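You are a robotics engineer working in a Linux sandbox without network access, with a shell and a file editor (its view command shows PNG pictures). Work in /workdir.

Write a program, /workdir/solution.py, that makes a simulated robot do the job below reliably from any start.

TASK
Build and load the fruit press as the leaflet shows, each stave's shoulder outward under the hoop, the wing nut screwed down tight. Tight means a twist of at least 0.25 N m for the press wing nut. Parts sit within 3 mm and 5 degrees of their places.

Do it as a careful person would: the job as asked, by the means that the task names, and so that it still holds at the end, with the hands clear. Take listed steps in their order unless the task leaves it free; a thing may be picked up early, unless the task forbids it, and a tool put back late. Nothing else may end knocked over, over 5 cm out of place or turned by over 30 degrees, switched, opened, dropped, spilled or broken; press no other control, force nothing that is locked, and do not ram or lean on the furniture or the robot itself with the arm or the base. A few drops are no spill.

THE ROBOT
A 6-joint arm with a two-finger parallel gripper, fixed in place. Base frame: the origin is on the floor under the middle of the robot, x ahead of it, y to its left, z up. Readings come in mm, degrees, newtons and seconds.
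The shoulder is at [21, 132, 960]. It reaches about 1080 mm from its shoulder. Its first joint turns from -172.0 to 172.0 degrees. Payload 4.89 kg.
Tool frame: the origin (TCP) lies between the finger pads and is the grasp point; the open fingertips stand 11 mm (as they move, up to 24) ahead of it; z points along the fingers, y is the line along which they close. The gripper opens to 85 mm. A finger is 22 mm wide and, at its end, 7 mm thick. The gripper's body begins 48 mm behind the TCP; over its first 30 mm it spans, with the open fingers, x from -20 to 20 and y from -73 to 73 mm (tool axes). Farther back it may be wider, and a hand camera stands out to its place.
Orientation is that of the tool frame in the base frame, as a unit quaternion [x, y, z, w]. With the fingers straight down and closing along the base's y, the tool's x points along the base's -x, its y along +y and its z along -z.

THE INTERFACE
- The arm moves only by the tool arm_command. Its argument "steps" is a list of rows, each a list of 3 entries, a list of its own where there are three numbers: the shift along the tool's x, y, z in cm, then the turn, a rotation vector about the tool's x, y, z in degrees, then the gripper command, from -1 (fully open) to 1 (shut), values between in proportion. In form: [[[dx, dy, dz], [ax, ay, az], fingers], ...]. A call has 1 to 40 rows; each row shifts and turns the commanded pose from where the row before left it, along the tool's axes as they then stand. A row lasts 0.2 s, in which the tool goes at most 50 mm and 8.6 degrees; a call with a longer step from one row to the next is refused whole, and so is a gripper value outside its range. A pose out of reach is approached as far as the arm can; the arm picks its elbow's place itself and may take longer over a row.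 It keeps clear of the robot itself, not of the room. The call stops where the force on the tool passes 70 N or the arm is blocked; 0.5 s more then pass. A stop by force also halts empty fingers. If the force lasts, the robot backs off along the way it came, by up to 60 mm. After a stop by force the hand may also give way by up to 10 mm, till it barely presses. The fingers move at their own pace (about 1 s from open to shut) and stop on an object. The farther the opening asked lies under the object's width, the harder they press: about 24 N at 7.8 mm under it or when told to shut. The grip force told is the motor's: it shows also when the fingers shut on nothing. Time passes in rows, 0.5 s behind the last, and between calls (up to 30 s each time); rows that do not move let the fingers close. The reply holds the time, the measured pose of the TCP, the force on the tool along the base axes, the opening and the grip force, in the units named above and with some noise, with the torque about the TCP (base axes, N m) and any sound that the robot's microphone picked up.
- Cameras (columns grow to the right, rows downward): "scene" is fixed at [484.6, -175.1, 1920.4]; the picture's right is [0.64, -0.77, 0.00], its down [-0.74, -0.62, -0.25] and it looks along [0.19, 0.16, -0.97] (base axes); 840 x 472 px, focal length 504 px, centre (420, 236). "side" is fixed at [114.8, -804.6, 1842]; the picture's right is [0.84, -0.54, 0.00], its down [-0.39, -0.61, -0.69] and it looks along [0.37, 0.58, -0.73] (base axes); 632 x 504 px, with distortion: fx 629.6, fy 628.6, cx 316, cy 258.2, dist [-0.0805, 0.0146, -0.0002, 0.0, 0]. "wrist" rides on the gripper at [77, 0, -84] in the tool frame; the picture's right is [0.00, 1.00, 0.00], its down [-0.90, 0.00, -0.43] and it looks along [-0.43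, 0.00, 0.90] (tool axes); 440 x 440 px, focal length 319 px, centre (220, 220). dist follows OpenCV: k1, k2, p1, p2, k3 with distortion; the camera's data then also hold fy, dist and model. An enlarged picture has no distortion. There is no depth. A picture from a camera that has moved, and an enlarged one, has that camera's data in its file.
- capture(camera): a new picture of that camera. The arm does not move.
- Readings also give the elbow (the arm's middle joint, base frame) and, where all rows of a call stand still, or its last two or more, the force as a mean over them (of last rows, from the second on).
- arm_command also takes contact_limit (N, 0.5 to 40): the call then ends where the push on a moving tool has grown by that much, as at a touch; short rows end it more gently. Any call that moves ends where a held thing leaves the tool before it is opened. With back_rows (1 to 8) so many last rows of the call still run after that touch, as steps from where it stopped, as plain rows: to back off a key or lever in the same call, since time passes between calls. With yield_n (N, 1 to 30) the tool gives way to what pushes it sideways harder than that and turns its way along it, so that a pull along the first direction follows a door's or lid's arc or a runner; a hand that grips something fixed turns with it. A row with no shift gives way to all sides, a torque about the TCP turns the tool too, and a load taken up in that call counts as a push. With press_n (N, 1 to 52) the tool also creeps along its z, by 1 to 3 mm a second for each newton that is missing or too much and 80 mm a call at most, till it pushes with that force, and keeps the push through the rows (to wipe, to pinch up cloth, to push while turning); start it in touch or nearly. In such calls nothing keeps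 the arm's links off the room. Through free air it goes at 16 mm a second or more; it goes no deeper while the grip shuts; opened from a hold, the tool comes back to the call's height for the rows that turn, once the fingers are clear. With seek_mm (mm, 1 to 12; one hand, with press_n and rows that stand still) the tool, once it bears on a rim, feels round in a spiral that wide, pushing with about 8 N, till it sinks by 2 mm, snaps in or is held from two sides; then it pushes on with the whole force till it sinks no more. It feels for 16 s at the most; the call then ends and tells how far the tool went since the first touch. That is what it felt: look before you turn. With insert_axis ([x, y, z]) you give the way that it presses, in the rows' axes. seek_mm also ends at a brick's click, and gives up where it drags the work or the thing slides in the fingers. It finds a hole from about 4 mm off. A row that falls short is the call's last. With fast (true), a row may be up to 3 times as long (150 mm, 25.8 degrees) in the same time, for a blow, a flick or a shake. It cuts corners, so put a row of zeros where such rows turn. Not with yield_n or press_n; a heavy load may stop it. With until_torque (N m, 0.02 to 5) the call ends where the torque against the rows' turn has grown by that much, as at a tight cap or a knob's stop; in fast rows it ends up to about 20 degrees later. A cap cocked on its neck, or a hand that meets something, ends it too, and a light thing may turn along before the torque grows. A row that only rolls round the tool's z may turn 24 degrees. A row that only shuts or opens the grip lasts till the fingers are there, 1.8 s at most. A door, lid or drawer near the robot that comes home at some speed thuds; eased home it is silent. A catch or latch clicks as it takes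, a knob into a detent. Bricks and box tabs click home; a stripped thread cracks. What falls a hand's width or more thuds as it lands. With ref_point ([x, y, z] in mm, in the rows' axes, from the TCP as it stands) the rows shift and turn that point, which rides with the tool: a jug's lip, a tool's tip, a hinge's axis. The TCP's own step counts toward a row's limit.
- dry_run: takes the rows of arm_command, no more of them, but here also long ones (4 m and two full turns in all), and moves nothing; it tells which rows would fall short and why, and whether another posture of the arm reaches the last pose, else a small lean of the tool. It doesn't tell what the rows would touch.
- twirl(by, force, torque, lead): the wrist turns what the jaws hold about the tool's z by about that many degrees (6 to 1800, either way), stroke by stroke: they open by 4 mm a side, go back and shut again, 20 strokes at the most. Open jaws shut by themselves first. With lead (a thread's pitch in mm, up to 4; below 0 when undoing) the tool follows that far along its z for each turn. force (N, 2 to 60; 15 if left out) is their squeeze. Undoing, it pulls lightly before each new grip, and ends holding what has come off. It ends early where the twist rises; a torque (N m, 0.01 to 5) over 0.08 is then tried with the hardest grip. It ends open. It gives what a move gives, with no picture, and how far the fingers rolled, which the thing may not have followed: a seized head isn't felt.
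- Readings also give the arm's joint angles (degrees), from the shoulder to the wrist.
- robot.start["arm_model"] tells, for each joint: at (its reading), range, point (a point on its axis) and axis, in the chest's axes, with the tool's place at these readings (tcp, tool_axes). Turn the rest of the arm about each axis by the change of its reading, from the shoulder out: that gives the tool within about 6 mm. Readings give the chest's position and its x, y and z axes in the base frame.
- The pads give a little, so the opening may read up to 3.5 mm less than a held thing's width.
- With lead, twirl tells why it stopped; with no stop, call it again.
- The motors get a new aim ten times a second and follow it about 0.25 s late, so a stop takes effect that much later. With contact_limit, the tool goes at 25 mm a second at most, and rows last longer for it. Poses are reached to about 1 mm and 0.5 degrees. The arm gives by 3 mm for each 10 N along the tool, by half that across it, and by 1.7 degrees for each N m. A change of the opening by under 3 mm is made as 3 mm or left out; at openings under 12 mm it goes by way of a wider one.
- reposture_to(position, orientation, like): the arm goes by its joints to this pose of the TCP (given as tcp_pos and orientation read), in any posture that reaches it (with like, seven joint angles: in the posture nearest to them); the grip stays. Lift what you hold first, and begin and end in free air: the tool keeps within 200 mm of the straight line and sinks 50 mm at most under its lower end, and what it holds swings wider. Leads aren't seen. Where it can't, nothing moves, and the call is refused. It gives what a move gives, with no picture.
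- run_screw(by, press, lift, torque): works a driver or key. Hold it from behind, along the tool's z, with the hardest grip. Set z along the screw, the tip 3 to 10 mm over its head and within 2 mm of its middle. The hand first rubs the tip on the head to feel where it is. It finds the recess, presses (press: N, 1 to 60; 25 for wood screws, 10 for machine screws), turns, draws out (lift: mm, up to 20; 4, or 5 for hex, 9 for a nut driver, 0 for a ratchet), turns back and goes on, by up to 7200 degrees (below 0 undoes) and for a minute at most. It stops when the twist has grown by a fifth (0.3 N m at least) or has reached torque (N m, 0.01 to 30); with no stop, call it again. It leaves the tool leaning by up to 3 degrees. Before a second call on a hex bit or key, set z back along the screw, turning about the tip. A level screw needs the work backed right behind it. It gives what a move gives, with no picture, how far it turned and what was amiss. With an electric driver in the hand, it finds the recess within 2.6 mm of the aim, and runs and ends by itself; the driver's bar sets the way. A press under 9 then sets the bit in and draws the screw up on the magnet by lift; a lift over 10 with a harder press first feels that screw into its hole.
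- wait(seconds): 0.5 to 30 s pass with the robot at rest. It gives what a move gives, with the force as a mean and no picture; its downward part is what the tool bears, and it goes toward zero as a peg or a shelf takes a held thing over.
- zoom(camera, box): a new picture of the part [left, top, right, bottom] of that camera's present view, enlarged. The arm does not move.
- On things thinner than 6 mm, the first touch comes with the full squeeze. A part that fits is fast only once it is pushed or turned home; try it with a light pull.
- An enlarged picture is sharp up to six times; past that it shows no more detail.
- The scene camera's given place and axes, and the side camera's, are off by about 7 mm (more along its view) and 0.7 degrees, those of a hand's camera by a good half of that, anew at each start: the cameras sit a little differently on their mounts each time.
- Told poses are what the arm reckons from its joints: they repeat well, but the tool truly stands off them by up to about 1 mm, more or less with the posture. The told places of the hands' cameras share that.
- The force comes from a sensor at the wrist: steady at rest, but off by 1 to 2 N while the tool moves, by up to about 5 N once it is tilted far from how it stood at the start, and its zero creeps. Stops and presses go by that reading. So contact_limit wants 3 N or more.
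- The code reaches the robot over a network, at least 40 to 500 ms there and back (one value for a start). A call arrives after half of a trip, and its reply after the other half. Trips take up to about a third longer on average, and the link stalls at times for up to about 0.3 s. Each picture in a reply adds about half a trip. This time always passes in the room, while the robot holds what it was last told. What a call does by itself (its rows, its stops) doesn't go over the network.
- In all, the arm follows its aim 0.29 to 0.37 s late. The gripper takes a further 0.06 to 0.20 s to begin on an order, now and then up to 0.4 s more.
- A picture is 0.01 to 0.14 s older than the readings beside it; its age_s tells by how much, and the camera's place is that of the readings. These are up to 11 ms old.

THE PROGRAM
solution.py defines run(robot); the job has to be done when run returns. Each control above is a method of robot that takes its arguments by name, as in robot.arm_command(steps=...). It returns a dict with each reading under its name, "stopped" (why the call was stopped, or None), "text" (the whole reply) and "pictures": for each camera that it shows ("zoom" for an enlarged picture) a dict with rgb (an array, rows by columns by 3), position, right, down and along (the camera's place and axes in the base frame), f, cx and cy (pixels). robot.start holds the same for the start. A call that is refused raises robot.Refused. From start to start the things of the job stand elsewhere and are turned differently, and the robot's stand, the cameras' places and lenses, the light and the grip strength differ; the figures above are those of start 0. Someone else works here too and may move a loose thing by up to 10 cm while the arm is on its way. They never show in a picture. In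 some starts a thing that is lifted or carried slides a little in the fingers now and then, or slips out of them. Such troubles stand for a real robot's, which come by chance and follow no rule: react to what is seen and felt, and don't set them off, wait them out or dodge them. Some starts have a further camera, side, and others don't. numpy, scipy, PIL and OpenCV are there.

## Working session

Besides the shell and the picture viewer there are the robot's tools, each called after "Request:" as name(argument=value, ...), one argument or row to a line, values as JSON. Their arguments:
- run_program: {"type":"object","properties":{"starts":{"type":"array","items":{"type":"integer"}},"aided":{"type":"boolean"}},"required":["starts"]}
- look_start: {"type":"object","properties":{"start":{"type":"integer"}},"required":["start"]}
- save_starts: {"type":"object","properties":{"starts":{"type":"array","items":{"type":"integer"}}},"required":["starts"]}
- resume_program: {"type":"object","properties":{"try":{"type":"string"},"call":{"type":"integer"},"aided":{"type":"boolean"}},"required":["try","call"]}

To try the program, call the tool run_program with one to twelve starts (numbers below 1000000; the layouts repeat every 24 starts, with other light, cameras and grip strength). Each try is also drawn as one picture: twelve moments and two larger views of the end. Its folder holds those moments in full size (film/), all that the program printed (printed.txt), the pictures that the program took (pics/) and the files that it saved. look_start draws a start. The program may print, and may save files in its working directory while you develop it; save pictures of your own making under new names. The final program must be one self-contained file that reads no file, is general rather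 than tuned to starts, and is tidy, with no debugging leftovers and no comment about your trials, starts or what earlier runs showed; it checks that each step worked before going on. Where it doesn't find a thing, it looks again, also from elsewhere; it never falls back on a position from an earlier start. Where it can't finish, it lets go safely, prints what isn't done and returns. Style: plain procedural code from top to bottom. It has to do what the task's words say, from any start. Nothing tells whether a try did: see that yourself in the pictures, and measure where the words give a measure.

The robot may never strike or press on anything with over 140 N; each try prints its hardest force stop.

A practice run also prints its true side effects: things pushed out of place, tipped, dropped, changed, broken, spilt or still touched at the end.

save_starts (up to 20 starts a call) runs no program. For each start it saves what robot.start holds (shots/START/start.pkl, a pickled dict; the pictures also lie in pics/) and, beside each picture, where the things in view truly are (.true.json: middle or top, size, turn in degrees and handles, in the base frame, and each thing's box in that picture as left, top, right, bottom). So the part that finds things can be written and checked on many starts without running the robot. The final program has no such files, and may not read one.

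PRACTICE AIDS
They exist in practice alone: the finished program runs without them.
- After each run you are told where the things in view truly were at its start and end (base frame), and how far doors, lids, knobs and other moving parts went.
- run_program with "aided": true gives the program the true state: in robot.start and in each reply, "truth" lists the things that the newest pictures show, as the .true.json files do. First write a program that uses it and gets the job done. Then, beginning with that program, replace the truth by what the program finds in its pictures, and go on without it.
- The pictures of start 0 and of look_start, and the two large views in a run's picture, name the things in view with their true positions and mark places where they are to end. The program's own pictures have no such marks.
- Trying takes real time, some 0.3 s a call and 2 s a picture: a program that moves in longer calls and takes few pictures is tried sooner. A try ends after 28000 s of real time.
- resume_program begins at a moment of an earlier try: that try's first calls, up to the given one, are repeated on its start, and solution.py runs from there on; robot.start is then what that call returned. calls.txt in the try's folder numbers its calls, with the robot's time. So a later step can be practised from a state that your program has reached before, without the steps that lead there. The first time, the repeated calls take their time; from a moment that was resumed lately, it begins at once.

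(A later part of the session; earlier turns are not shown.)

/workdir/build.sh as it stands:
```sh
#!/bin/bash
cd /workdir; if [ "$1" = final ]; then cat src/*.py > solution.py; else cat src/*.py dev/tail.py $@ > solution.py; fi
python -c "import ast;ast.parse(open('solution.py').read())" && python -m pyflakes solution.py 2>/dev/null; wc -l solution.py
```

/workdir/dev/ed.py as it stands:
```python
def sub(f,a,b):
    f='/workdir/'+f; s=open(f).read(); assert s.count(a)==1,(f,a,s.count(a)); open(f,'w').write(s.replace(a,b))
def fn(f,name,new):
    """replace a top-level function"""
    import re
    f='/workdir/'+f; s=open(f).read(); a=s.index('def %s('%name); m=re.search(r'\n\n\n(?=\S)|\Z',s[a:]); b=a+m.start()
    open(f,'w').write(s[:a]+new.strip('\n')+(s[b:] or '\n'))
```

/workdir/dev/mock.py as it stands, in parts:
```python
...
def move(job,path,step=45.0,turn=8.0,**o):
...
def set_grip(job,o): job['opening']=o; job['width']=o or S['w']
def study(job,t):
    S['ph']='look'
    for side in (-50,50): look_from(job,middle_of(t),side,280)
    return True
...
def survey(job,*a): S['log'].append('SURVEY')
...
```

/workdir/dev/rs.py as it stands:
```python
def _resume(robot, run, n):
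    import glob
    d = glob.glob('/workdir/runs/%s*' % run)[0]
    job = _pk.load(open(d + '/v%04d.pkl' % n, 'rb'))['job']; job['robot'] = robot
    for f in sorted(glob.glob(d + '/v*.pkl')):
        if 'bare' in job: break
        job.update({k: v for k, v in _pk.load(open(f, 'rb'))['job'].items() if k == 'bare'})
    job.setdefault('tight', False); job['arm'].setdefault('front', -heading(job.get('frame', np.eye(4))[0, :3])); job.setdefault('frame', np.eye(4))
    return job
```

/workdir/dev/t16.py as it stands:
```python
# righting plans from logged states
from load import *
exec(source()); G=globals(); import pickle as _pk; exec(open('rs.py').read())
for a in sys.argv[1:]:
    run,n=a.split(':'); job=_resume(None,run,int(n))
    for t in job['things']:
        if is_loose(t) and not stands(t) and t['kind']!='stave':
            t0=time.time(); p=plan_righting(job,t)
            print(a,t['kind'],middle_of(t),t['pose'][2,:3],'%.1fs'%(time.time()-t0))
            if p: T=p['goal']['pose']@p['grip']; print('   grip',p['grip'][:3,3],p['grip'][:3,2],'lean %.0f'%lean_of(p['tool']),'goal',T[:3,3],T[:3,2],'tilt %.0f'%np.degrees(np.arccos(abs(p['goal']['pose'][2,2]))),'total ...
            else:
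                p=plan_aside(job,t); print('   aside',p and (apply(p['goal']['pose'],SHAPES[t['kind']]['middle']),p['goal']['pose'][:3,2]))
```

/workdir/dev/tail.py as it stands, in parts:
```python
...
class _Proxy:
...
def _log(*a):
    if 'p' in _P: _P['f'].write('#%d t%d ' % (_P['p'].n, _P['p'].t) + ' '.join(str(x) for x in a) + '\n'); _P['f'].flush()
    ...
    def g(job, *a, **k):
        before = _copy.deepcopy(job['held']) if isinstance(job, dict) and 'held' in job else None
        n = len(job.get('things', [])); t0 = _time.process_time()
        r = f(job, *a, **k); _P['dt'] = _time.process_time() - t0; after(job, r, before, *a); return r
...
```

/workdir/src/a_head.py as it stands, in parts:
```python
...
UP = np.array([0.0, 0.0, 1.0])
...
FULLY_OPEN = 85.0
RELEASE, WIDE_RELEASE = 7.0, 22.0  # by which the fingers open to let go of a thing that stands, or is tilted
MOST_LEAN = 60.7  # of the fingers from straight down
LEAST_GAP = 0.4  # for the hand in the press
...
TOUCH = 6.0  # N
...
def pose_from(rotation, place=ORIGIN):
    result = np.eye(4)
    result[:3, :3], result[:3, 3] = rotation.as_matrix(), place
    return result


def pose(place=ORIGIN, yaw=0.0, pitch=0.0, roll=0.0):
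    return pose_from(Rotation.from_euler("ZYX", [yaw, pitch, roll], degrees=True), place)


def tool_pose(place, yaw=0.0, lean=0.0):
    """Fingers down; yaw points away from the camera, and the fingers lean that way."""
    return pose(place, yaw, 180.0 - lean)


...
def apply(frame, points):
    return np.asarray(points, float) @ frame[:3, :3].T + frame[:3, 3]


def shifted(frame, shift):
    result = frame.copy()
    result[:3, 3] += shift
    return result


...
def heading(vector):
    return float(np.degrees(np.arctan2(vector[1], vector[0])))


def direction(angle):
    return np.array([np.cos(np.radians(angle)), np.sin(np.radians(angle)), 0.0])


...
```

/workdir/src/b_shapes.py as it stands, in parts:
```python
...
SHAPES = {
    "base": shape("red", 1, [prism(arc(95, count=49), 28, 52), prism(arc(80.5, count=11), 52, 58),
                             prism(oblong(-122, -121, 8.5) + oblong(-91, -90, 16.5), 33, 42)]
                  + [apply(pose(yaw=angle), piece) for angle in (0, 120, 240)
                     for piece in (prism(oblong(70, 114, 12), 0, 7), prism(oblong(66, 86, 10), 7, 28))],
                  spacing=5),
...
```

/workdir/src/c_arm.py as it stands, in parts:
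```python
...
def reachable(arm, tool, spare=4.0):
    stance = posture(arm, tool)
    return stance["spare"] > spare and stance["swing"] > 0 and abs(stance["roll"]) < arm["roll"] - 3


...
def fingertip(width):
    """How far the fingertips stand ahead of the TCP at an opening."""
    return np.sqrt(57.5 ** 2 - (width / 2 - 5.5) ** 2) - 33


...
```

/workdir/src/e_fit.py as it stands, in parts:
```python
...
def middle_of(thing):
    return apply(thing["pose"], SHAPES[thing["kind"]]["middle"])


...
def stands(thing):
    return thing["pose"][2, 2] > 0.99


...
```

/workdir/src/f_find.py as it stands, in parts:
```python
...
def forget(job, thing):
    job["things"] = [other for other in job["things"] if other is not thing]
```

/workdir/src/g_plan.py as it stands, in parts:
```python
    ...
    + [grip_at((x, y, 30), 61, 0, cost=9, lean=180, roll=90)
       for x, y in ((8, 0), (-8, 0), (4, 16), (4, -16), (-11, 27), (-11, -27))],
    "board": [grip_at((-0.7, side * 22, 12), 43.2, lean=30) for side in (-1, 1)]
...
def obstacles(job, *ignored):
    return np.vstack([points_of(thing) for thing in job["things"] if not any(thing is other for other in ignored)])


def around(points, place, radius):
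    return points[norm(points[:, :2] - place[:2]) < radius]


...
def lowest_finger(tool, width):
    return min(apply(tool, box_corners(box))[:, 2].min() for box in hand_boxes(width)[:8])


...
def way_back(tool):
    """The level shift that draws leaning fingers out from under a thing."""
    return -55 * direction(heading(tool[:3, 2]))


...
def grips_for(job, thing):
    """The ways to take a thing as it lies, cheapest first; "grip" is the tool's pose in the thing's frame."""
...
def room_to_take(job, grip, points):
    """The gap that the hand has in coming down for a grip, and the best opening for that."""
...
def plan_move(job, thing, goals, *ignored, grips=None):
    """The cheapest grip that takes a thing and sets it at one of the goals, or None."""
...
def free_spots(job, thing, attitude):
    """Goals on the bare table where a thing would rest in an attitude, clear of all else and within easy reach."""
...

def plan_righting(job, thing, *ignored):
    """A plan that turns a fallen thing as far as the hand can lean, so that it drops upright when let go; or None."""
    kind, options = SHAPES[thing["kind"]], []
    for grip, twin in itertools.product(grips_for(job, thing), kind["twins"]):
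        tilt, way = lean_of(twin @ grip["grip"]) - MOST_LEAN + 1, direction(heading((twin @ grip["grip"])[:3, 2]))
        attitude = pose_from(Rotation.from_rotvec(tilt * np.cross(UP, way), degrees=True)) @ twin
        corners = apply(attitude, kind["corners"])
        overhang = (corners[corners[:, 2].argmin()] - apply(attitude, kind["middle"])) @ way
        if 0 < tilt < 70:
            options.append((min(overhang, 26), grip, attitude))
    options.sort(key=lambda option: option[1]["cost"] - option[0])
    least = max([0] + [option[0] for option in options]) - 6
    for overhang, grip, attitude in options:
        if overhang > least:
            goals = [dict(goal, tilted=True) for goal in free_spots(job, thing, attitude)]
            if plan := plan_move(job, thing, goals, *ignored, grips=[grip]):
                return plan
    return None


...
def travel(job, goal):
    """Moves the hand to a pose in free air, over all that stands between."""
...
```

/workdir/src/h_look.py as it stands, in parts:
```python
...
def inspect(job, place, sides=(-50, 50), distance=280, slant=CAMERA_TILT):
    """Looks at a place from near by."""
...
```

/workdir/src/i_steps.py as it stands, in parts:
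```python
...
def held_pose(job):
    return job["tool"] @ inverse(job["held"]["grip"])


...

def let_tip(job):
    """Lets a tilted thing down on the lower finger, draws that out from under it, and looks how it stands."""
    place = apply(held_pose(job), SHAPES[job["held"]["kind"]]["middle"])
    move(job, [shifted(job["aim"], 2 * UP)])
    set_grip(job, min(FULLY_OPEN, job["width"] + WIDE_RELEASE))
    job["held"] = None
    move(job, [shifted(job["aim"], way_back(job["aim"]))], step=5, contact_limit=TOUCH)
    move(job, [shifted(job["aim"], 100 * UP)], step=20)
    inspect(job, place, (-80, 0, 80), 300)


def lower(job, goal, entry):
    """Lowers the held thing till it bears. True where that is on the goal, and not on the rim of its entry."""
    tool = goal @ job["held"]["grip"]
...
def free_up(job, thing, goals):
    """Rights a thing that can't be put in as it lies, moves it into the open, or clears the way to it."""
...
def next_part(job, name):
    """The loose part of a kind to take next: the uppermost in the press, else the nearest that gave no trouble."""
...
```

```bash
cd /workdir && python - <<'E'
import sys,re; sys.path.insert(0,'dev')
from ed import *
fn('src/g_plan.py','plan_righting','''
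def tipping_attitude(kind, grip):
    """How a hand at its full lean best holds a thing for it to tip upright when let go, and how sure that is.

    The thing's weight has to lie well inside its lowest corner, on the line from there to the lower finger.
    """
    best, most = None, -np.inf
    for twin, turn in itertools.product(kind["twins"], range(-50, 51, 10)):
        along = (twin @ grip["grip"])[:3, 2]
        way = direction(heading(along) + turn)
        cosine = np.cos(np.radians(MOST_LEAN - 1)) / np.hypot(along @ way, along[2])
        tilt = np.arctan2(along @ way, -along[2]) - np.arccos(min(1.0, cosine))
        attitude = pose_from(Rotation.from_rotvec(tilt * np.cross(UP, way))) @ twin
        corners, tool = apply(attitude, kind["corners"]), attitude @ grip["grip"]
        foot = corners[corners[:, 2].argmin()]
        line = direction(heading(apply(tool, (0, -tool[2, 1] * grip["width"] / 2, 0)) - foot))
        weight = apply(attitude, kind["surface"].mean(0)) - foot
        merit = min(20.0, weight @ line) - 2 * abs(np.cross(line, weight)[2])
        if cosine < 1 and 0 < np.degrees(tilt) < 70 and merit > most:
            best, most = attitude, merit
    return most, best


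def plan_righting(job, thing, *ignored):
    """A plan that turns a fallen thing as far as the hand can lean, so that it tips upright when let go; or None."""
    options = [(*tipping_attitude(SHAPES[thing["kind"]], grip), grip) for grip in grips_for(job, thing)]
    least = max([0] + [option[0] for option in options]) - 8
    points = around(obstacles(job, thing, *ignored), middle_of(thing), 400)
    for merit, attitude, grip in sorted(options, key=lambda option: option[2]["cost"] - option[0]):
        if merit > least and room_to_take(job, grip, points)[0] > LEAST_GAP:
            goals = [dict(goal, tilted=True) for goal in free_spots(job, thing, attitude)]
            if plan := plan_move(job, thing, goals, *ignored, grips=[grip]):
                return plan
    return None
''')
sub('src/g_plan.py','((8, 0), (-8, 0), (4, 16), (4, -16), (-11, 27), (-11, -27))','((8, 0), (-5, 0), (4, 16), (4, -16))')
fn('src/i_steps.py','let_tip','''
def let_tip(job):
    """Lets a tilted thing down on the lower finger, draws that out from under it, and looks how it stands."""
    place = apply(held_pose(job), SHAPES[job["held"]["kind"]]["middle"])
    move(job, [shifted(job["aim"], 2 * UP)])
    set_grip(job, min(FULLY_OPEN, job["width"] + WIDE_RELEASE))
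    job["held"] = None
    sink = np.clip(lowest_finger(job["tool"], job["width"]) - job["table"] - 2, 0, 10) * UP
    move(job, [shifted(job["aim"], -sink), shifted(job["aim"], way_back(job["aim"]) - sink)],
         step=4, contact_limit=TOUCH)
    move(job, [shifted(job["aim"], 100 * UP)], step=20)
    inspect(job, place, (-80, 0, 80), 300)
''')
sub('dev/t16.py',"lowest_finger(T,83)-job['table'])","round(lowest_finger(T,min(85,p['width']+22))-job['table']),'merit %.1f'%tipping_attitude(SHAPES[t['kind']],p)[0],'down',-p['goal']['pose'][2,:3])")
sub('dev/t16.py',"            if p:","            print('   best',sorted([(round(tipping_attitude(SHAPES[t['kind']],g)[0],1),tuple(g['grip'][:2,3].round().tolist()),round(heading(g['grip'][:3,2]))) for g in grips_for(job,t)],reverse=True)[:24:4])\n            if p:")
E
cd dev; python t16.py 037_start53:93 037_start53:131 037_start53:151 029:14 029:35 025:14 030:47 | sed 's/np.float64//g'
```

```text
037_start53:93 pulp bundle [514.11 111.43 768.17] [0.98 0.09 0.16] 0.4s
   best [((19.8), (12.0, 7.0), -120), ((19.2), (1.0, -6.0), 135), ((17.5), (10.0, 22.0), -135), ((17.2), (14.0, -6.0), 135), ((15.5), (10.0, 10.0), 135), ((11.3), (2.0, 4.0), -150)]
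   grip [ 0.5  5.5 30. ] [-0.71 -0.71  0.  ] lean 41 goal [510.75 215.31 796.36] [ 0.55  0.67 -0.5 ] tilt 36 total 26.3 finger 4 merit 19.4 down [-0.15 -0.56  0.81]
037_start53:131 pulp bundle [521.34 161.21 758.97] [1.   0.01 0.01] 0.5s
   best [((19.8), (12.0, 7.0), -120), ((19.1), (8.0, -23.0), 120), ((17.5), (10.0, 22.0), -135), ((17.2), (14.0, -6.0), 135), ((16.1), (4.0, 6.0), -135), ((15.5), (10.0, 10.0), 135)]
   grip [13.5 -5.5 30. ] [-0.71  0.71 -0.  ] lean 45 goal [688.09 507.27 798.28] [ 0.85 -0.12 -0.5 ] tilt 41 total 28.4 finger 9 merit 17.2 down [-0.06  0.66  0.75]
037_start53:151 pulp bundle [515.59 216.03 759.74] [1. 0. 0.] 0.4s
   best [((19.8), (12.0, 7.0), -120), ((19.1), (8.0, -23.0), 120), ((17.5), (10.0, 22.0), -135), ((17.2), (14.0, -6.0), 135), ((17.2), (3.0, 6.0), -135), ((15.5), (10.0, 10.0), 135)]
   grip [11.89  6.74 30.  ] [-0.5  -0.87  0.  ] lean 60 goal [687.99 496.02 795.14] [ 0.85 -0.14 -0.5 ] tilt 36 total 29.2 finger 3 merit 19.8 down [-0.   -0.58  0.81]
029:14 pulp bundle [695.4  252.46 761.91] [-0.93  0.35  0.04] 3.4s
   best [((6.2), (-4.0, 18.0), -15), ((5.1), (-4.0, 14.0), 15), ((4.7), (-1.0, 2.0), -15), ((4.0), (-13.0, 0.0), 0), ((2.9), (-6.0, -13.0), -15), ((1.2), (-4.0, -0.0), 15)]
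   aside (array([564.92, 514.04, 761.01]), array([-0.75, -0.66, -0.  ]))
029:35 pulp bundle [634.54 233.99 758.98] [-1.  0.  0.] 4.0s
   best [((6.9), (-4.0, -18.0), 15), ((5.6), (-4.0, 16.0), 0), ((4.4), (-4.0, 14.0), 15), ((4.0), (-4.0, -14.0), -15), ((1.1), (-4.0, 2.0), -15), ((0.8), (-13.0, 2.0), -15)]
   aside (array([564.92, 514.04, 761.01]), array([-0.75, -0.67,  0.  ]))
025:14 pulp bundle [731.61 104.28 759.88] [-1.   -0.09  0.02] 3.1s
   best [((6.7), (-6.0, 18.0), -15), ((6.4), (-6.0, 20.0), -30), ((5.5), (-4.0, -16.0), 0), ((4.1), (-2.0, -0.0), 0), ((3.8), (-4.0, 14.0), 15), ((0.9), (-4.0, 2.0), -15)]
   aside (array([664.92, 175.46, 760.82]), array([-0.94, -0.34, -0.  ]))
030:47 board [710.65 426.09 764.11] [ 1.   -0.01 -0.  ] 0.3s
   best [((20.0), (6.0, 32.0), -150), ((19.8), (4.0, 9.0), -135), ((19.7), (5.0, 28.0), -165), ((19.7), (4.0, -10.0), 135), ((19.6), (0.0, 12.0), -120), ((19.4), (0.0, -37.0), 120)]
   grip [ 5.32 28.47  7.  ] [-0.97 -0.26  0.  ] lean 15 goal [636.44 483.3  811.73] [ 0.64 -0.58 -0.5 ] tilt 52 total 20.7 finger 37 merit 19.7 down [-0.33 -0.71 -0.62]
```

```bash
cd /workdir && sed -i 's/((8, 0), (-5, 0), (4, 16), (4, -16))/((8, 0), (-5, 0), (3, 24), (3, -24))/' src/g_plan.py; cd dev; python t16.py 037_start53:93 037_start53:131 037_start53:151 029:14 029:35 025:14 | sed 's/np.float64//g'
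cat > x_right.py <<'E'
RUN = ('037_start53', 151); PUSH = (1, -1, 1, -1)
exec(open('/workdir/dev/rs.py').read())
def _tr(robot): _log('truth', [(t['name'][:4], t['centre'], t['tilt']) for t in robot.truth or [] if 'pulp' in t['name']])
def _test(robot):
    job = _resume(robot, *RUN); pushes = list(PUSH)
    for k in range(9):
        t = next_part(job, 'pulp bundle')
        if not t: survey(job); continue
        if not study(job, t): continue
        _tr(robot)
        if not stands(t): _log('flat up' if t['pose'][2, 0] < 0 else 'flat down'); free_up(job, t, []); continue
        if not pushes: break
        way = pushes.pop(0) * t['pose'][:3, 0]
        tool = tool_pose(middle_of(t) - 45 * way + 24 * UP, heading(way) + 90) @ pose(-fingertip(0) * UP)
        if not reachable(job['arm'], tool): tool = tool @ pose(yaw=180)
        job['opening'] = 0; travel(job, shifted(tool, 80 * UP)); move(job, [tool], step=10, contact_limit=6)
        move(job, [shifted(tool, 52 * way)], step=6, contact_limit=8); move(job, [shifted(job['aim'], 80 * UP)], step=20)
        forget(job, t); inspect(job, middle_of(t) + 40 * way, (-80, 0, 80), 300); _log('PUSHED')
E
cd ..; ./build.sh dev/x_right.py
```

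```text
037_start53:93 pulp bundle [514.11 111.43 768.17] [0.98 0.09 0.16] 0.4s
   best [((20.0), (9.0, 30.0), -135), ((19.8), (12.0, 7.0), -120), ((19.2), (1.0, -6.0), 135), ((17.4), (14.0, 6.0), -135), ((12.7), (10.0, 28.0), -150), ((11.3), (2.0, 4.0), -150)]
   grip [ 8.5 29.5 30. ] [-0.71 -0.71  0.  ] lean 41 goal [491.32 222.57 811.07] [ 0.55 -0.67 -0.5 ] tilt 36 total 25.8 finger 19 merit 20.0 down [-0.15 -0.56 -0.81]
037_start53:131 pulp bundle [521.34 161.21 758.97] [1.   0.01 0.01] 0.4s
   best [((20.0), (9.0, 30.0), -135), ((19.8), (12.0, 7.0), -120), ((18.1), (7.0, 31.0), -120), ((17.4), (14.0, 6.0), -135), ((16.1), (4.0, 6.0), -135), ((12.7), (10.0, 28.0), -150)]
   grip [  8.5 -29.5  30. ] [-0.71  0.71 -0.  ] lean 45 goal [678.37 488.58 811.07] [ 0.86 -0.08 -0.5 ] tilt 36 total 28.3 finger 19 merit 20.0 down [-0.15  0.56  0.81]
037_start53:151 pulp bundle [515.59 216.03 759.74] [1. 0. 0.] 0.3s
   best [((20.0), (9.0, 30.0), -135), ((19.8), (12.0, 7.0), -120), ((18.1), (7.0, 31.0), -120), ((17.4), (14.0, 6.0), -135), ((17.2), (3.0, 6.0), -135), ((12.7), (10.0, 28.0), -150)]
   grip [ 8.5 29.5 30. ] [-0.71 -0.71  0.  ] lean 45 goal [678.37 488.58 811.07] [ 0.86 -0.08 -0.5 ] tilt 36 total 27.7 finger 19 merit 20.0 down [-0.15 -0.56 -0.81]
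029:14 pulp bundle [695.4  252.46 761.91] [-0.93  0.35  0.04] 0.2s
   best [((18.5), (-5.0, 24.0), 0), ((13.9), (-5.0, 22.0), 15), ((9.2), (-4.0, 28.0), -30), ((7.3), (-5.0, 26.0), -15), ((5.9), (-12.0, -23.0), 15), ((4.7), (-1.0, 2.0), -15)]
   aside (array([564.92, 514.04, 761.01]), array([-0.75, -0.66, -0.  ]))
029:35 pulp bundle [634.54 233.99 758.98] [-1.  0.  0.] 1.3s
   best [((18.5), (-5.0, 24.0), 0), ((13.9), (-5.0, 22.0), 15), ((9.6), (-4.0, -29.0), 45), ((8.8), (-5.0, 28.0), -30), ((7.8), (-2.0, -31.0), 60), ((7.4), (-5.0, -26.0), 15)]
   aside (array([564.92, 514.04, 761.01]), array([-0.75, -0.67,  0.  ]))
025:14 pulp bundle [731.61 104.28 759.88] [-1.   -0.09  0.02] 1.1s
   best [((18.5), (-5.0, 24.0), 0), ((13.6), (-5.0, -22.0), -15), ((10.7), (-3.0, -30.0), 45), ((8.6), (-1.0, -31.0), 60), ((7.7), (-7.0, 28.0), -30), ((6.2), (-7.0, 26.0), -15)]
   aside (array([664.92, 175.46, 760.82]), array([-0.94, -0.34, -0.  ]))
1962 solution.py
```

```bash
cd /workdir; ls; cat build.sh; wc -l src/*.py; cat dev/x_right.py; ls tries 2>/dev/null | tail -20
```

```text
build.sh
dev
lf
lg
lib0.py
m0.png
m1.png
mont.py
pics
runs
shots
solution.py
src
start0
#!/bin/bash
cd /workdir; if [ "$1" = final ]; then cat src/*.py > solution.py; else cat src/*.py dev/tail.py $@ > solution.py; fi
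python -c "import ast;ast.parse(open('solution.py').read())" && python -m pyflakes solution.py 2>/dev/null; wc -l solution.py
  146 src/a_head.py
  120 src/b_shapes.py
  130 src/c_arm.py
   76 src/d_cam.py
  131 src/e_fit.py
  285 src/f_find.py
  387 src/g_plan.py
  120 src/h_look.py
  476 src/i_steps.py
 1871 total
RUN = ('037_start53', 151); PUSH = (1, -1, 1, -1)
exec(open('/workdir/dev/rs.py').read())
def _tr(robot): _log('truth', [(t['name'][:4], t['centre'], t['tilt']) for t in robot.truth or [] if 'pulp' in t['name']])
def _test(robot):
    job = _resume(robot, *RUN); pushes = list(PUSH)
    for k in range(9):
        t = next_part(job, 'pulp bundle')
        if not t: survey(job); continue
        if not study(job, t): continue
        _tr(robot)
        if not stands(t): _log('flat up' if t['pose'][2, 0] < 0 else 'flat down'); free_up(job, t, []); continue
        if not pushes: break
        way = pushes.pop(0) * t['pose'][:3, 0]
        tool = tool_pose(middle_of(t) - 45 * way + 24 * UP, heading(way) + 90) @ pose(-fingertip(0) * UP)
        if not reachable(job['arm'], tool): tool = tool @ pose(yaw=180)
        job['opening'] = 0; travel(job, shifted(tool, 80 * UP)); move(job, [tool], step=10, contact_limit=6)
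        move(job, [shifted(tool, 52 * way)], step=6, contact_limit=8); move(job, [shifted(job['aim'], 80 * UP)], step=20)
        forget(job, t); inspect(job, middle_of(t) + 40 * way, (-80, 0, 80), 300); _log('PUSHED')
```

```bash
cd /workdir; cat src/a_head.py src/b_shapes.py src/c_arm.py
```

```text
"""Builds and loads the fruit press in the order of its leaflet.

The wrist camera surveys the table and is calibrated on the press base. Every part is
then looked at again, gripped, measured in the hand, set down by touch and checked.
Lengths are in mm and angles in degrees; a pose is a 4 x 4 matrix in the robot's base frame,
turned so that x points at the table.
"""
import itertools
from collections import Counter

import cv2
import numpy as np
from scipy import ndimage
from scipy.spatial import ConvexHull, KDTree
from scipy.spatial.transform import Rotation

ORIGIN = np.zeros(3)
UP = np.array([0.0, 0.0, 1.0])

# The press. Its frame lies on the basket floor, at the spindle, with x along the rib.
FLOOR_OVER_TABLE = 42.0
POCKET_DEPTH = 16.0
SPINDLE_TOP = 136.0
SHOULDER = 78.0
THREAD_LEAD_IN = 5.0

# The leaflet's steps: the kind of part, how deep it sinks in, and each place and turn in the press's frame.
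STEPS = {
    "the pulp bundles": ("pulp bundle", POCKET_DEPTH, [((0, 29.5, 0), 90), ((0, -29.5, 0), 270)]),
    "the boards": ("board", 0, [((0, 31, 62), 90), ((0, -31, 62), 270)]),
    "the staves": ("stave", POCKET_DEPTH, [((64 * np.cos(np.radians(yaw)), 64 * np.sin(np.radians(yaw)), 0), yaw)
                                           for yaw in range(18, 360, 36)]),
    "the hoop": ("hoop", 25, [((0, 0, SHOULDER), 90)]),
    "the lower blocks": ("block", 0, [((21, 0, 76), 90), ((-21, 0, 76), 90)]),
    "the upper blocks": ("block", 0, [((0, 21, 98), 0), ((0, -21, 98), 0)]),
    "the wing nut": ("wing nut", THREAD_LEAD_IN, [((0, 0, SPINDLE_TOP - THREAD_LEAD_IN), 0)]),
}

# Groups of kinds: those that are never moved, that look alike, and that may stand in numbers.
FIXTURES = ("base", "spindle", "leaflet", "rack")
HALF_MOONS = ("pulp bundle", "board")
CROWD = ("pulp bundle", "stave", "block", "wing nut")

# The pitch and roll in which things may rest on the table.
UPRIGHT = [(0, 0)]
LYING = {"pulp bundle": [(90, 0), (-90, 0)], "board": [(0, 0), (90, 0), (-90, 0)],
         "stave": [(90, 0), (-90, 0), (0, 90)], "wing nut": [(0, 180), (0, 65)]}

# The arm swings to its right as far as the robot's mast, and farther with its elbow under the mast's head.
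MAST_SWING, MAST_SLOPE, MAST_HEAD = 107.0, 0.14, 1330.0

# The wrist camera in the tool frame.
CAMERA_PLACE = np.array([77.0, 0.0, -83.0])
CAMERA_AXES = np.array([[0.0, 1.0, 0.0], [-0.9027, 0.0, -0.4303], [-0.4303, 0.0, 0.9027]])
CAMERA_TILT = 25.5
CAMERA_FOCAL = 318.9
CAMERA_SIZE = 440

# How far a fit may move a pose, along and round its three axes.
MOUNT_SPREAD = (4.0, 4.0, 7.0, 0.5, 0.5, 0.5)
STANDING = (8.0, 8.0, 0.02, 0.01, 0.01, 30.0)
STACKED = (4.0, 4.0, 0.5, 0.5, 0.5, 6.0)
SEATED = (0.3, 0.3, 6.0, 1.0, 1.0, 1.0)
TUMBLED = (15.0, 15.0, 15.0, 20.0, 20.0, 20.0)

# Colours against the table's: log(R/G), log(B/G) and the range of the log of the brightness.
COLOURS = {"table": [(0.0, 0.0, -0.42, 0.2)], "dark": [(0.02, 0.01, -9.0, -0.62)],
           "white": [(0.05, -0.05, 0.1, 9.0)], "red": [(0.58, -0.02, -9.0, 9.0)],
           "pale": [(0.11, -0.18, -0.9, 9.0), (0.18, -0.27, 0.0, 9.0)],
           "oak": [(0.28, -0.37, -9.0, 0.1)], "brown": [(0.29, -0.2, -9.0, -0.15)]}
WOODS = ("pale", "oak", "brown")
# The colours that a known thing of a colour accounts for, where that is more than its own.
ACCOUNTS_FOR = {"oak": ("oak", "brown"), "white": ("white", "pale", "red", "brown"), "steel": ("dark",)}

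CELL = 4.0  # of the grid in which things are sought
FARTHEST = 1130.0  # from the robot, for a part
FULLY_OPEN = 85.0
RELEASE, WIDE_RELEASE = 7.0, 22.0  # by which the fingers open to let go of a thing that stands, or is tilted
MOST_LEAN = 60.7  # of the fingers from straight down
LEAST_GAP = 0.4  # for the hand in the press
ROOM_TO_TAKE = 2.5  # for the hand on the table
TOUCH = 6.0  # N
TIGHT = 0.4  # N m
STROKE_START, STROKE_END = -130.0, 130.0  # the last joint's angles in turning the nut
FEELERS = ((0, 0), (0, 0), (2, 0), (-2, 0), (0, 1.6), (0, -1.6))  # shifts that are tried to find a seat


# ---------------------------------------------------------------- poses

def pose_from(rotation, place=ORIGIN):
    result = np.eye(4)
    result[:3, :3], result[:3, 3] = rotation.as_matrix(), place
    return result


def pose(place=ORIGIN, yaw=0.0, pitch=0.0, roll=0.0):
    return pose_from(Rotation.from_euler("ZYX", [yaw, pitch, roll], degrees=True), place)


def tool_pose(place, yaw=0.0, lean=0.0):
    """Fingers down; yaw points away from the camera, and the fingers lean that way."""
    return pose(place, yaw, 180.0 - lean)


def inverse(frame):
    return np.linalg.inv(frame)


def apply(frame, points):
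    return np.asarray(points, float) @ frame[:3, :3].T + frame[:3, 3]


def shifted(frame, shift):
    result = frame.copy()
    result[:3, 3] += shift
    return result


def nudged(frame, change):
    """The frame moved along and turned about its own axes by six numbers."""
    return frame @ pose_from(Rotation.from_rotvec(change[3:], degrees=True), change[:3])


def turn_between(first, second):
    return Rotation.from_matrix(first[:3, :3].T @ second[:3, :3]).as_rotvec(degrees=True)


def blend(first, second, share):
    result = nudged(first, np.r_[0, 0, 0, share * turn_between(first, second)])
    return shifted(result, share * (second[:3, 3] - first[:3, 3]))


def heading(vector):
    return float(np.degrees(np.arctan2(vector[1], vector[0])))


def direction(angle):
    return np.array([np.cos(np.radians(angle)), np.sin(np.radians(angle)), 0.0])


def wrapped(angle, period=360.0):
    return (angle + period / 2) % period - period / 2


def norm(vectors):
    return np.sqrt(np.einsum("...i,...i", vectors, vectors))


# ---------------------------------------------------------------- shapes

def prism(outline, *heights):
    return np.array([(x, y, z) for z in heights for x, y in outline], float)


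def oblong(left, right, half):
    return [(x, y) for x in (left, right) for y in (-half, half)]


def arc(radius, first=0.0, last=360.0, count=25, middle=0.0):
    return [(middle + radius * direction(angle)[0], radius * direction(angle)[1])
            for angle in np.linspace(first, last, count)]


def half_moon(radius, gap, middle, *heights):
    """A disc's part beyond a chord; the origin lies that middle's way from the disc's centre."""
    angle = np.degrees(np.arccos(gap / radius))
    return prism(arc(radius, -angle, angle, 13, -middle), *heights)


def ball(radius, middle):
    return np.vstack([prism(arc(radius * direction(angle)[0], count=13), radius * direction(angle)[1])
                      for angle in range(-75, 76, 30)]) + middle


def surface_points(pieces, spacing):
    points = []
    for piece in pieces:
        for a, b, c in piece[ConvexHull(piece).simplices]:
            count = int(np.ceil(max(norm([b - a, c - b, a - c])) / spacing))
            i, j = np.triu_indices(count + 1)
            points.append(a + np.outer(i, b - a) / count + np.outer(count - j, c - a) / count)
    points = np.vstack(pieces + points)
    return points[np.unique(np.round(points / (0.7 * spacing)), axis=0, return_index=True)[1]]


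def outside(planes, points):
    """About how far points lie outside the convex pieces with these faces; below zero within them."""
    return np.min([(points @ plane[:, :3].T + plane[:, 3]).max(1) for plane in planes], axis=0)


def shape(colour, count, pieces, turns=(), spacing=4.0):
    """A kind of thing: convex pieces that stand on z = 0, and the turns that leave it looking the same."""
    corners = np.vstack(pieces)
    middle = (corners.min(0) + corners.max(0)) / 2
    surface = surface_points(pieces, spacing)
    chance = np.random.default_rng(0)
    cloud = chance.uniform(corners.min(0) - 10, corners.max(0) + 10, (6000, 3))
    planes = [ConvexHull(piece).equations for piece in pieces]
    depth = outside(planes, cloud)
    return {"colour": colour, "count": count, "pieces": pieces, "corners": corners, "middle": middle,
            "radius": norm(corners - middle).max(), "surface": surface, "planes": planes,
            "inner": cloud[depth < 0][:50], "shell": cloud[(depth > 4) & (depth < 10) & (cloud[:, 2] > 0)][:70],
            "twins": [pose(middle, *turn) @ pose(-middle) for turn in ((0, 0, 0), *turns)]}


FLIP = [(0, 0, 180)]
TONGUE = oblong(-6.7, 1.4, 14.8) + [(2.7, -7.5), (3.1, 0), (2.7, 7.5)]
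SHAPES = {
    "base": shape("red", 1, [prism(arc(95, count=49), 28, 52), prism(arc(80.5, count=11), 52, 58),
                             prism(oblong(-122, -121, 8.5) + oblong(-91, -90, 16.5), 33, 42)]
                  + [apply(pose(yaw=angle), piece) for angle in (0, 120, 240)
                     for piece in (prism(oblong(70, 114, 12), 0, 7), prism(oblong(66, 86, 10), 7, 28))],
                  spacing=5),
    "spindle": shape("steel", 1, [prism(arc(7, count=13), 0, SPINDLE_TOP)], spacing=3),
    "leaflet": shape("white", 1, [np.vstack([prism(oblong(0, 8, 210), 0), prism(oblong(160, 168, 210), 248)])],
                     spacing=8),
    "rack": shape("brown", 1, [prism(oblong(-53, 53, 116), 0, 24)], spacing=5),
    "pulp bundle": shape("pale", 2, [np.vstack([half_moon(47.3, 10.3, 29.5, 0, 60),
                                                half_moon(50, 9, 29.5, 8, 52)])], FLIP),
    "board": shape("pale", 2, [half_moon(53, 8.6, 31, 1, 13)], FLIP),
    "stave": shape("oak", 10, [
        np.vstack([prism(oblong(-5.3, 5.3, 13.4), 0), prism(oblong(-6.7, 6.7, 14.8), 1, SHOULDER)]),
        np.vstack([prism(TONGUE, SHOULDER, 95.6), prism(oblong(-6.7, -3, 14.8), 103.0)])]),
    "hoop": shape("dark", 1, [prism(arc(68.4, angle, angle + 15, 2) + arc(72.4, angle, angle + 15, 2), 0, 18)
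                              for angle in range(0, 360, 15)]
                  + [prism(oblong(71 * side, 94 * side, 7), 0, 18) for side in (-1, 1)], FLIP),
    "block": shape("brown", 4, [prism(oblong(-38.6, 38.6, 10.7), 0.3, 21.7)], [(0, 0, 90), (0, 0, 180), (0, 0, 270)]),
    "wing nut": shape("red", 1, [prism(arc(30), 0, 6), prism(arc(18.1), 6, 34),
                                 prism(arc(6, count=13), -54, 54)[:, ::-1] + 26 * UP,
                                 ball(9.3, (-54, 0, 26)), ball(9.3, (54, 0, 26))]),
}


def base_edges():
    """Points on the edges of the base's bright top faces, each with the way that leads off its face."""
    edges = [(89.5 * way + 52 * UP, -way) for way in map(direction, range(0, 360, 4))]
    for angle in range(18, 360, 36):
        out, along = direction(angle), direction(angle + 90)
        for apothem, side, spread in ((76.6, 1, 1.5), (71.3, -1, 1), (56.7, 1, 1), (52.4, -1, 1)):
            edges += [(apothem * out + spread * step * along + 58 * UP, side * out) for step in range(-12, 13, 4)]
        edges += [(step * out + 15.25 * side * along + 58 * UP, -side * along)
                  for step in range(60, 70, 3) for side in (-1, 1)]
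    edges += [(np.array([step * end, 5.5 * side, 50]), np.array([0, side, 0]))
              for step in range(15, 46, 3) for end in (-1, 1) for side in (-1, 1)]
    edges += [(5 * way + (FLOOR_OVER_TABLE + SPINDLE_TOP) * UP, way) for way in map(direction, range(0, 360, 10))]
    return np.array(edges).transpose(1, 0, 2)


BASE_EDGES = base_edges()


def hand_boxes(width):
    """The gripper and its camera at an opening, as the low and high corners of boxes in the tool frame."""
    tip, half = fingertip(width), width / 2
    finger = [((-11, half, tip - 38), (11, half + 7, tip)),
              ((-11, half + 7, tip - 38), (11, half + 14, tip - 12)),
              ((-14, half, -48), (14, min(half + 32, 74), tip - 35)),
              ((-19.5, half - 4, -48), (19.5, half + 16, tip - 39))]
    other = [((x, -far, z), (wide, -near, deep)) for (x, near, z), (wide, far, deep) in finger]
    body = [((-20, -62 - width / 7, -84), (20, 62 + width / 7, -48)), ((-39, -39, -200), (39, 39, -80)),
            ((-58, -18, -115), (-37, 18, -77)), ((37, -14, -115), (102, 14, -76))]
    return np.array(finger + other + body, float)


def box_corners(box):
    return np.array(list(itertools.product(*box.T)))


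# ---------------------------------------------------------------- the arm

def measure_arm(start):
    """Link lengths from the arm model that the robot reports."""
    model = start["arm_model"]
    point, across = np.array(model["point"]), np.array(model["axis"][1])

    def span(first, second):
        step = point[second] - point[first]
        return norm(step - across * (step @ across))

    return {"axis": point[0] + start["chest position"], "upper": span(1, 3), "fore": span(3, 4),
            "wrist": span(4, 6) ** 2 - ((point[6] - point[5]) @ model["axis"][6]) ** 2,
            "side": (point[6] - point[0]) @ across,
            "hand": (model["tcp"] - point[5]) @ model["axis"][6], "roll": model["range"][6][1], "front": 0.0}


def posture(arm, tool):
    """Where the arm's joints lie for a tool pose, the reach and the swing that are left, and the last joint's angle."""
    along = tool[:3, 2]
    knuckle = tool[:3, 3] - arm["hand"] * along
    offset = knuckle - arm["axis"]
    swing = heading(offset) - np.degrees(np.arcsin(min(1.0, arm["side"] / norm(offset[:2]))))
    across = direction(swing + 90)
    out = np.cross(along, across)
    out /= norm(out)
    wrist = knuckle - np.sqrt(arm["wrist"]) * out
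    reach = wrist - arm["side"] * across - arm["axis"]
    length = norm(reach)
    foot = (length ** 2 + arm["upper"] ** 2 - arm["fore"] ** 2) / (2 * length)
    rise = np.sqrt(max(0.0, arm["upper"] ** 2 - foot ** 2))
    elbow = arm["axis"] + (foot * reach + rise * np.cross(reach, across)) / length
    roll = np.degrees(np.arctan2(along @ np.cross(tool[:3, 0], out), -tool[:3, 0] @ out))
    limit = MAST_SWING + MAST_SLOPE * max(0.0, MAST_HEAD - elbow[2])
    return {"joints": np.array([elbow, arm["axis"] + reach, wrist, knuckle]), "roll": roll,
            "spare": arm["upper"] + arm["fore"] - length, "swing": wrapped(swing - arm["front"]) + limit}


def reachable(arm, tool, spare=4.0):
    stance = posture(arm, tool)
    return stance["spare"] > spare and stance["swing"] > 0 and abs(stance["roll"]) < arm["roll"] - 3


def grip_command(width):
    return float(np.clip(1 - 2 * width / FULLY_OPEN, -1, 1))


def fingertip(width):
    """How far the fingertips stand ahead of the TCP at an opening."""
    return np.sqrt(57.5 ** 2 - (width / 2 - 5.5) ** 2) - 33


def take_reading(job, reply):
    job["tool"] = job["frame"] @ pose_from(Rotation.from_quat(reply["orientation"]), reply["tcp_pos"])
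    job["width"] = reply["grip_width"]
    job["twist"] = reply["wrist_torque"][2]
    return reply


def turn_frame(job, angle):
    """Turns the frame that the program works in about the robot's middle."""
    turn = pose(yaw=-angle)
    for name in ("frame", "tool", "aim"):
        job[name] = turn @ job[name]
    job["arm"].update(axis=apply(turn, job["arm"]["axis"]), front=job["arm"]["front"] - angle)
    return turn


def move(job, path, step=45.0, turn=8.0, **options):
    """Leads the tool through a list of poses. False where it touched something or fell short."""
    stops = [job["aim"]]
    for goal in path:
        start = stops[-1]
        count = int(np.ceil(max(norm(goal[:3, 3] - start[:3, 3]) / step,
                                norm(turn_between(start, goal)) / turn, 1)))
        stops += [blend(start, goal, (k + 1) / count) for k in range(count)]
    stops.append(stops[-1])
    for first in range(0, len(stops) - 1, 40):
        part = stops[first:first + 41]
        rows = [[((inverse(a) @ b)[:3, 3] / 10).tolist(), turn_between(a, b).tolist(),
                 grip_command(job["opening"])] for a, b in zip(part, part[1:])]
        reply = take_reading(job, job["robot"].arm_command(steps=rows, **options))
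        if reply["stopped"] or "out of reach" in reply["text"]:
            if "left the tool" in reply["text"]:
                set_grip(job, 0)
            job["aim"] = job["tool"]
            return False
        job["aim"] = part[-1]
    if not options:
        gap = norm(job["tool"][:3, 3] - job["aim"][:3, 3])
        job["aim"] = blend(job["aim"], job["tool"], 1.0 if gap > 3 else 0.3)
    return True


def set_grip(job, opening):
    job["opening"] = opening
    rows = [[[0, 0, 0], [0, 0, 0], grip_command(opening)]] * 2
    take_reading(job, job["robot"].arm_command(steps=rows))


def swing_path(arm, start, goal):
    """Poses from one place in free air to another, turning the way that the last joint allows."""
    ends = [frame[:3, 3] - arm["axis"] for frame in (start, goal)]
    rolls = [posture(arm, frame)["roll"] for frame in (start, goal)]
    swings = [heading(end) for end in ends]
    plain = [pose(yaw=-swing) @ nudged(frame, [0, 0, 0, 0, 0, -roll])
             for frame, swing, roll in zip((start, goal), swings, rolls)]
    count = int(max(norm(ends[1] - ends[0]) / 42, abs(rolls[1] - rolls[0] - swings[1] + swings[0]) / 7)) + 1
    path = []
    for share in np.arange(1, count) / count:
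        swing, roll, radius, height = np.array([1 - share, share]) @ [
            [swing, roll, norm(end[:2]), end[2]] for swing, roll, end in zip(swings, rolls, ends)]
        frame = nudged(pose(yaw=swing) @ blend(*plain, share), [0, 0, 0, 0, 0, roll])
        frame[:3, 3] = arm["axis"] + radius * direction(swing) + height * UP
        path.append(drawn_in(arm, frame))
    return path + [goal]


def drawn_in(arm, tool, spare=4.0):
    """The pose, pulled toward the robot and away from its mast as far as it takes to be within reach."""
    while True:
        stance, outward = posture(arm, tool), heading(tool[:3, 3] - arm["axis"])
        if stance["spare"] < spare:
            tool = shifted(tool, (stance["spare"] - spare - 0.5) * direction(outward))
        elif stance["swing"] < 0:
            tool = shifted(tool, 4 * direction(outward + 90))
        else:
            return tool
```

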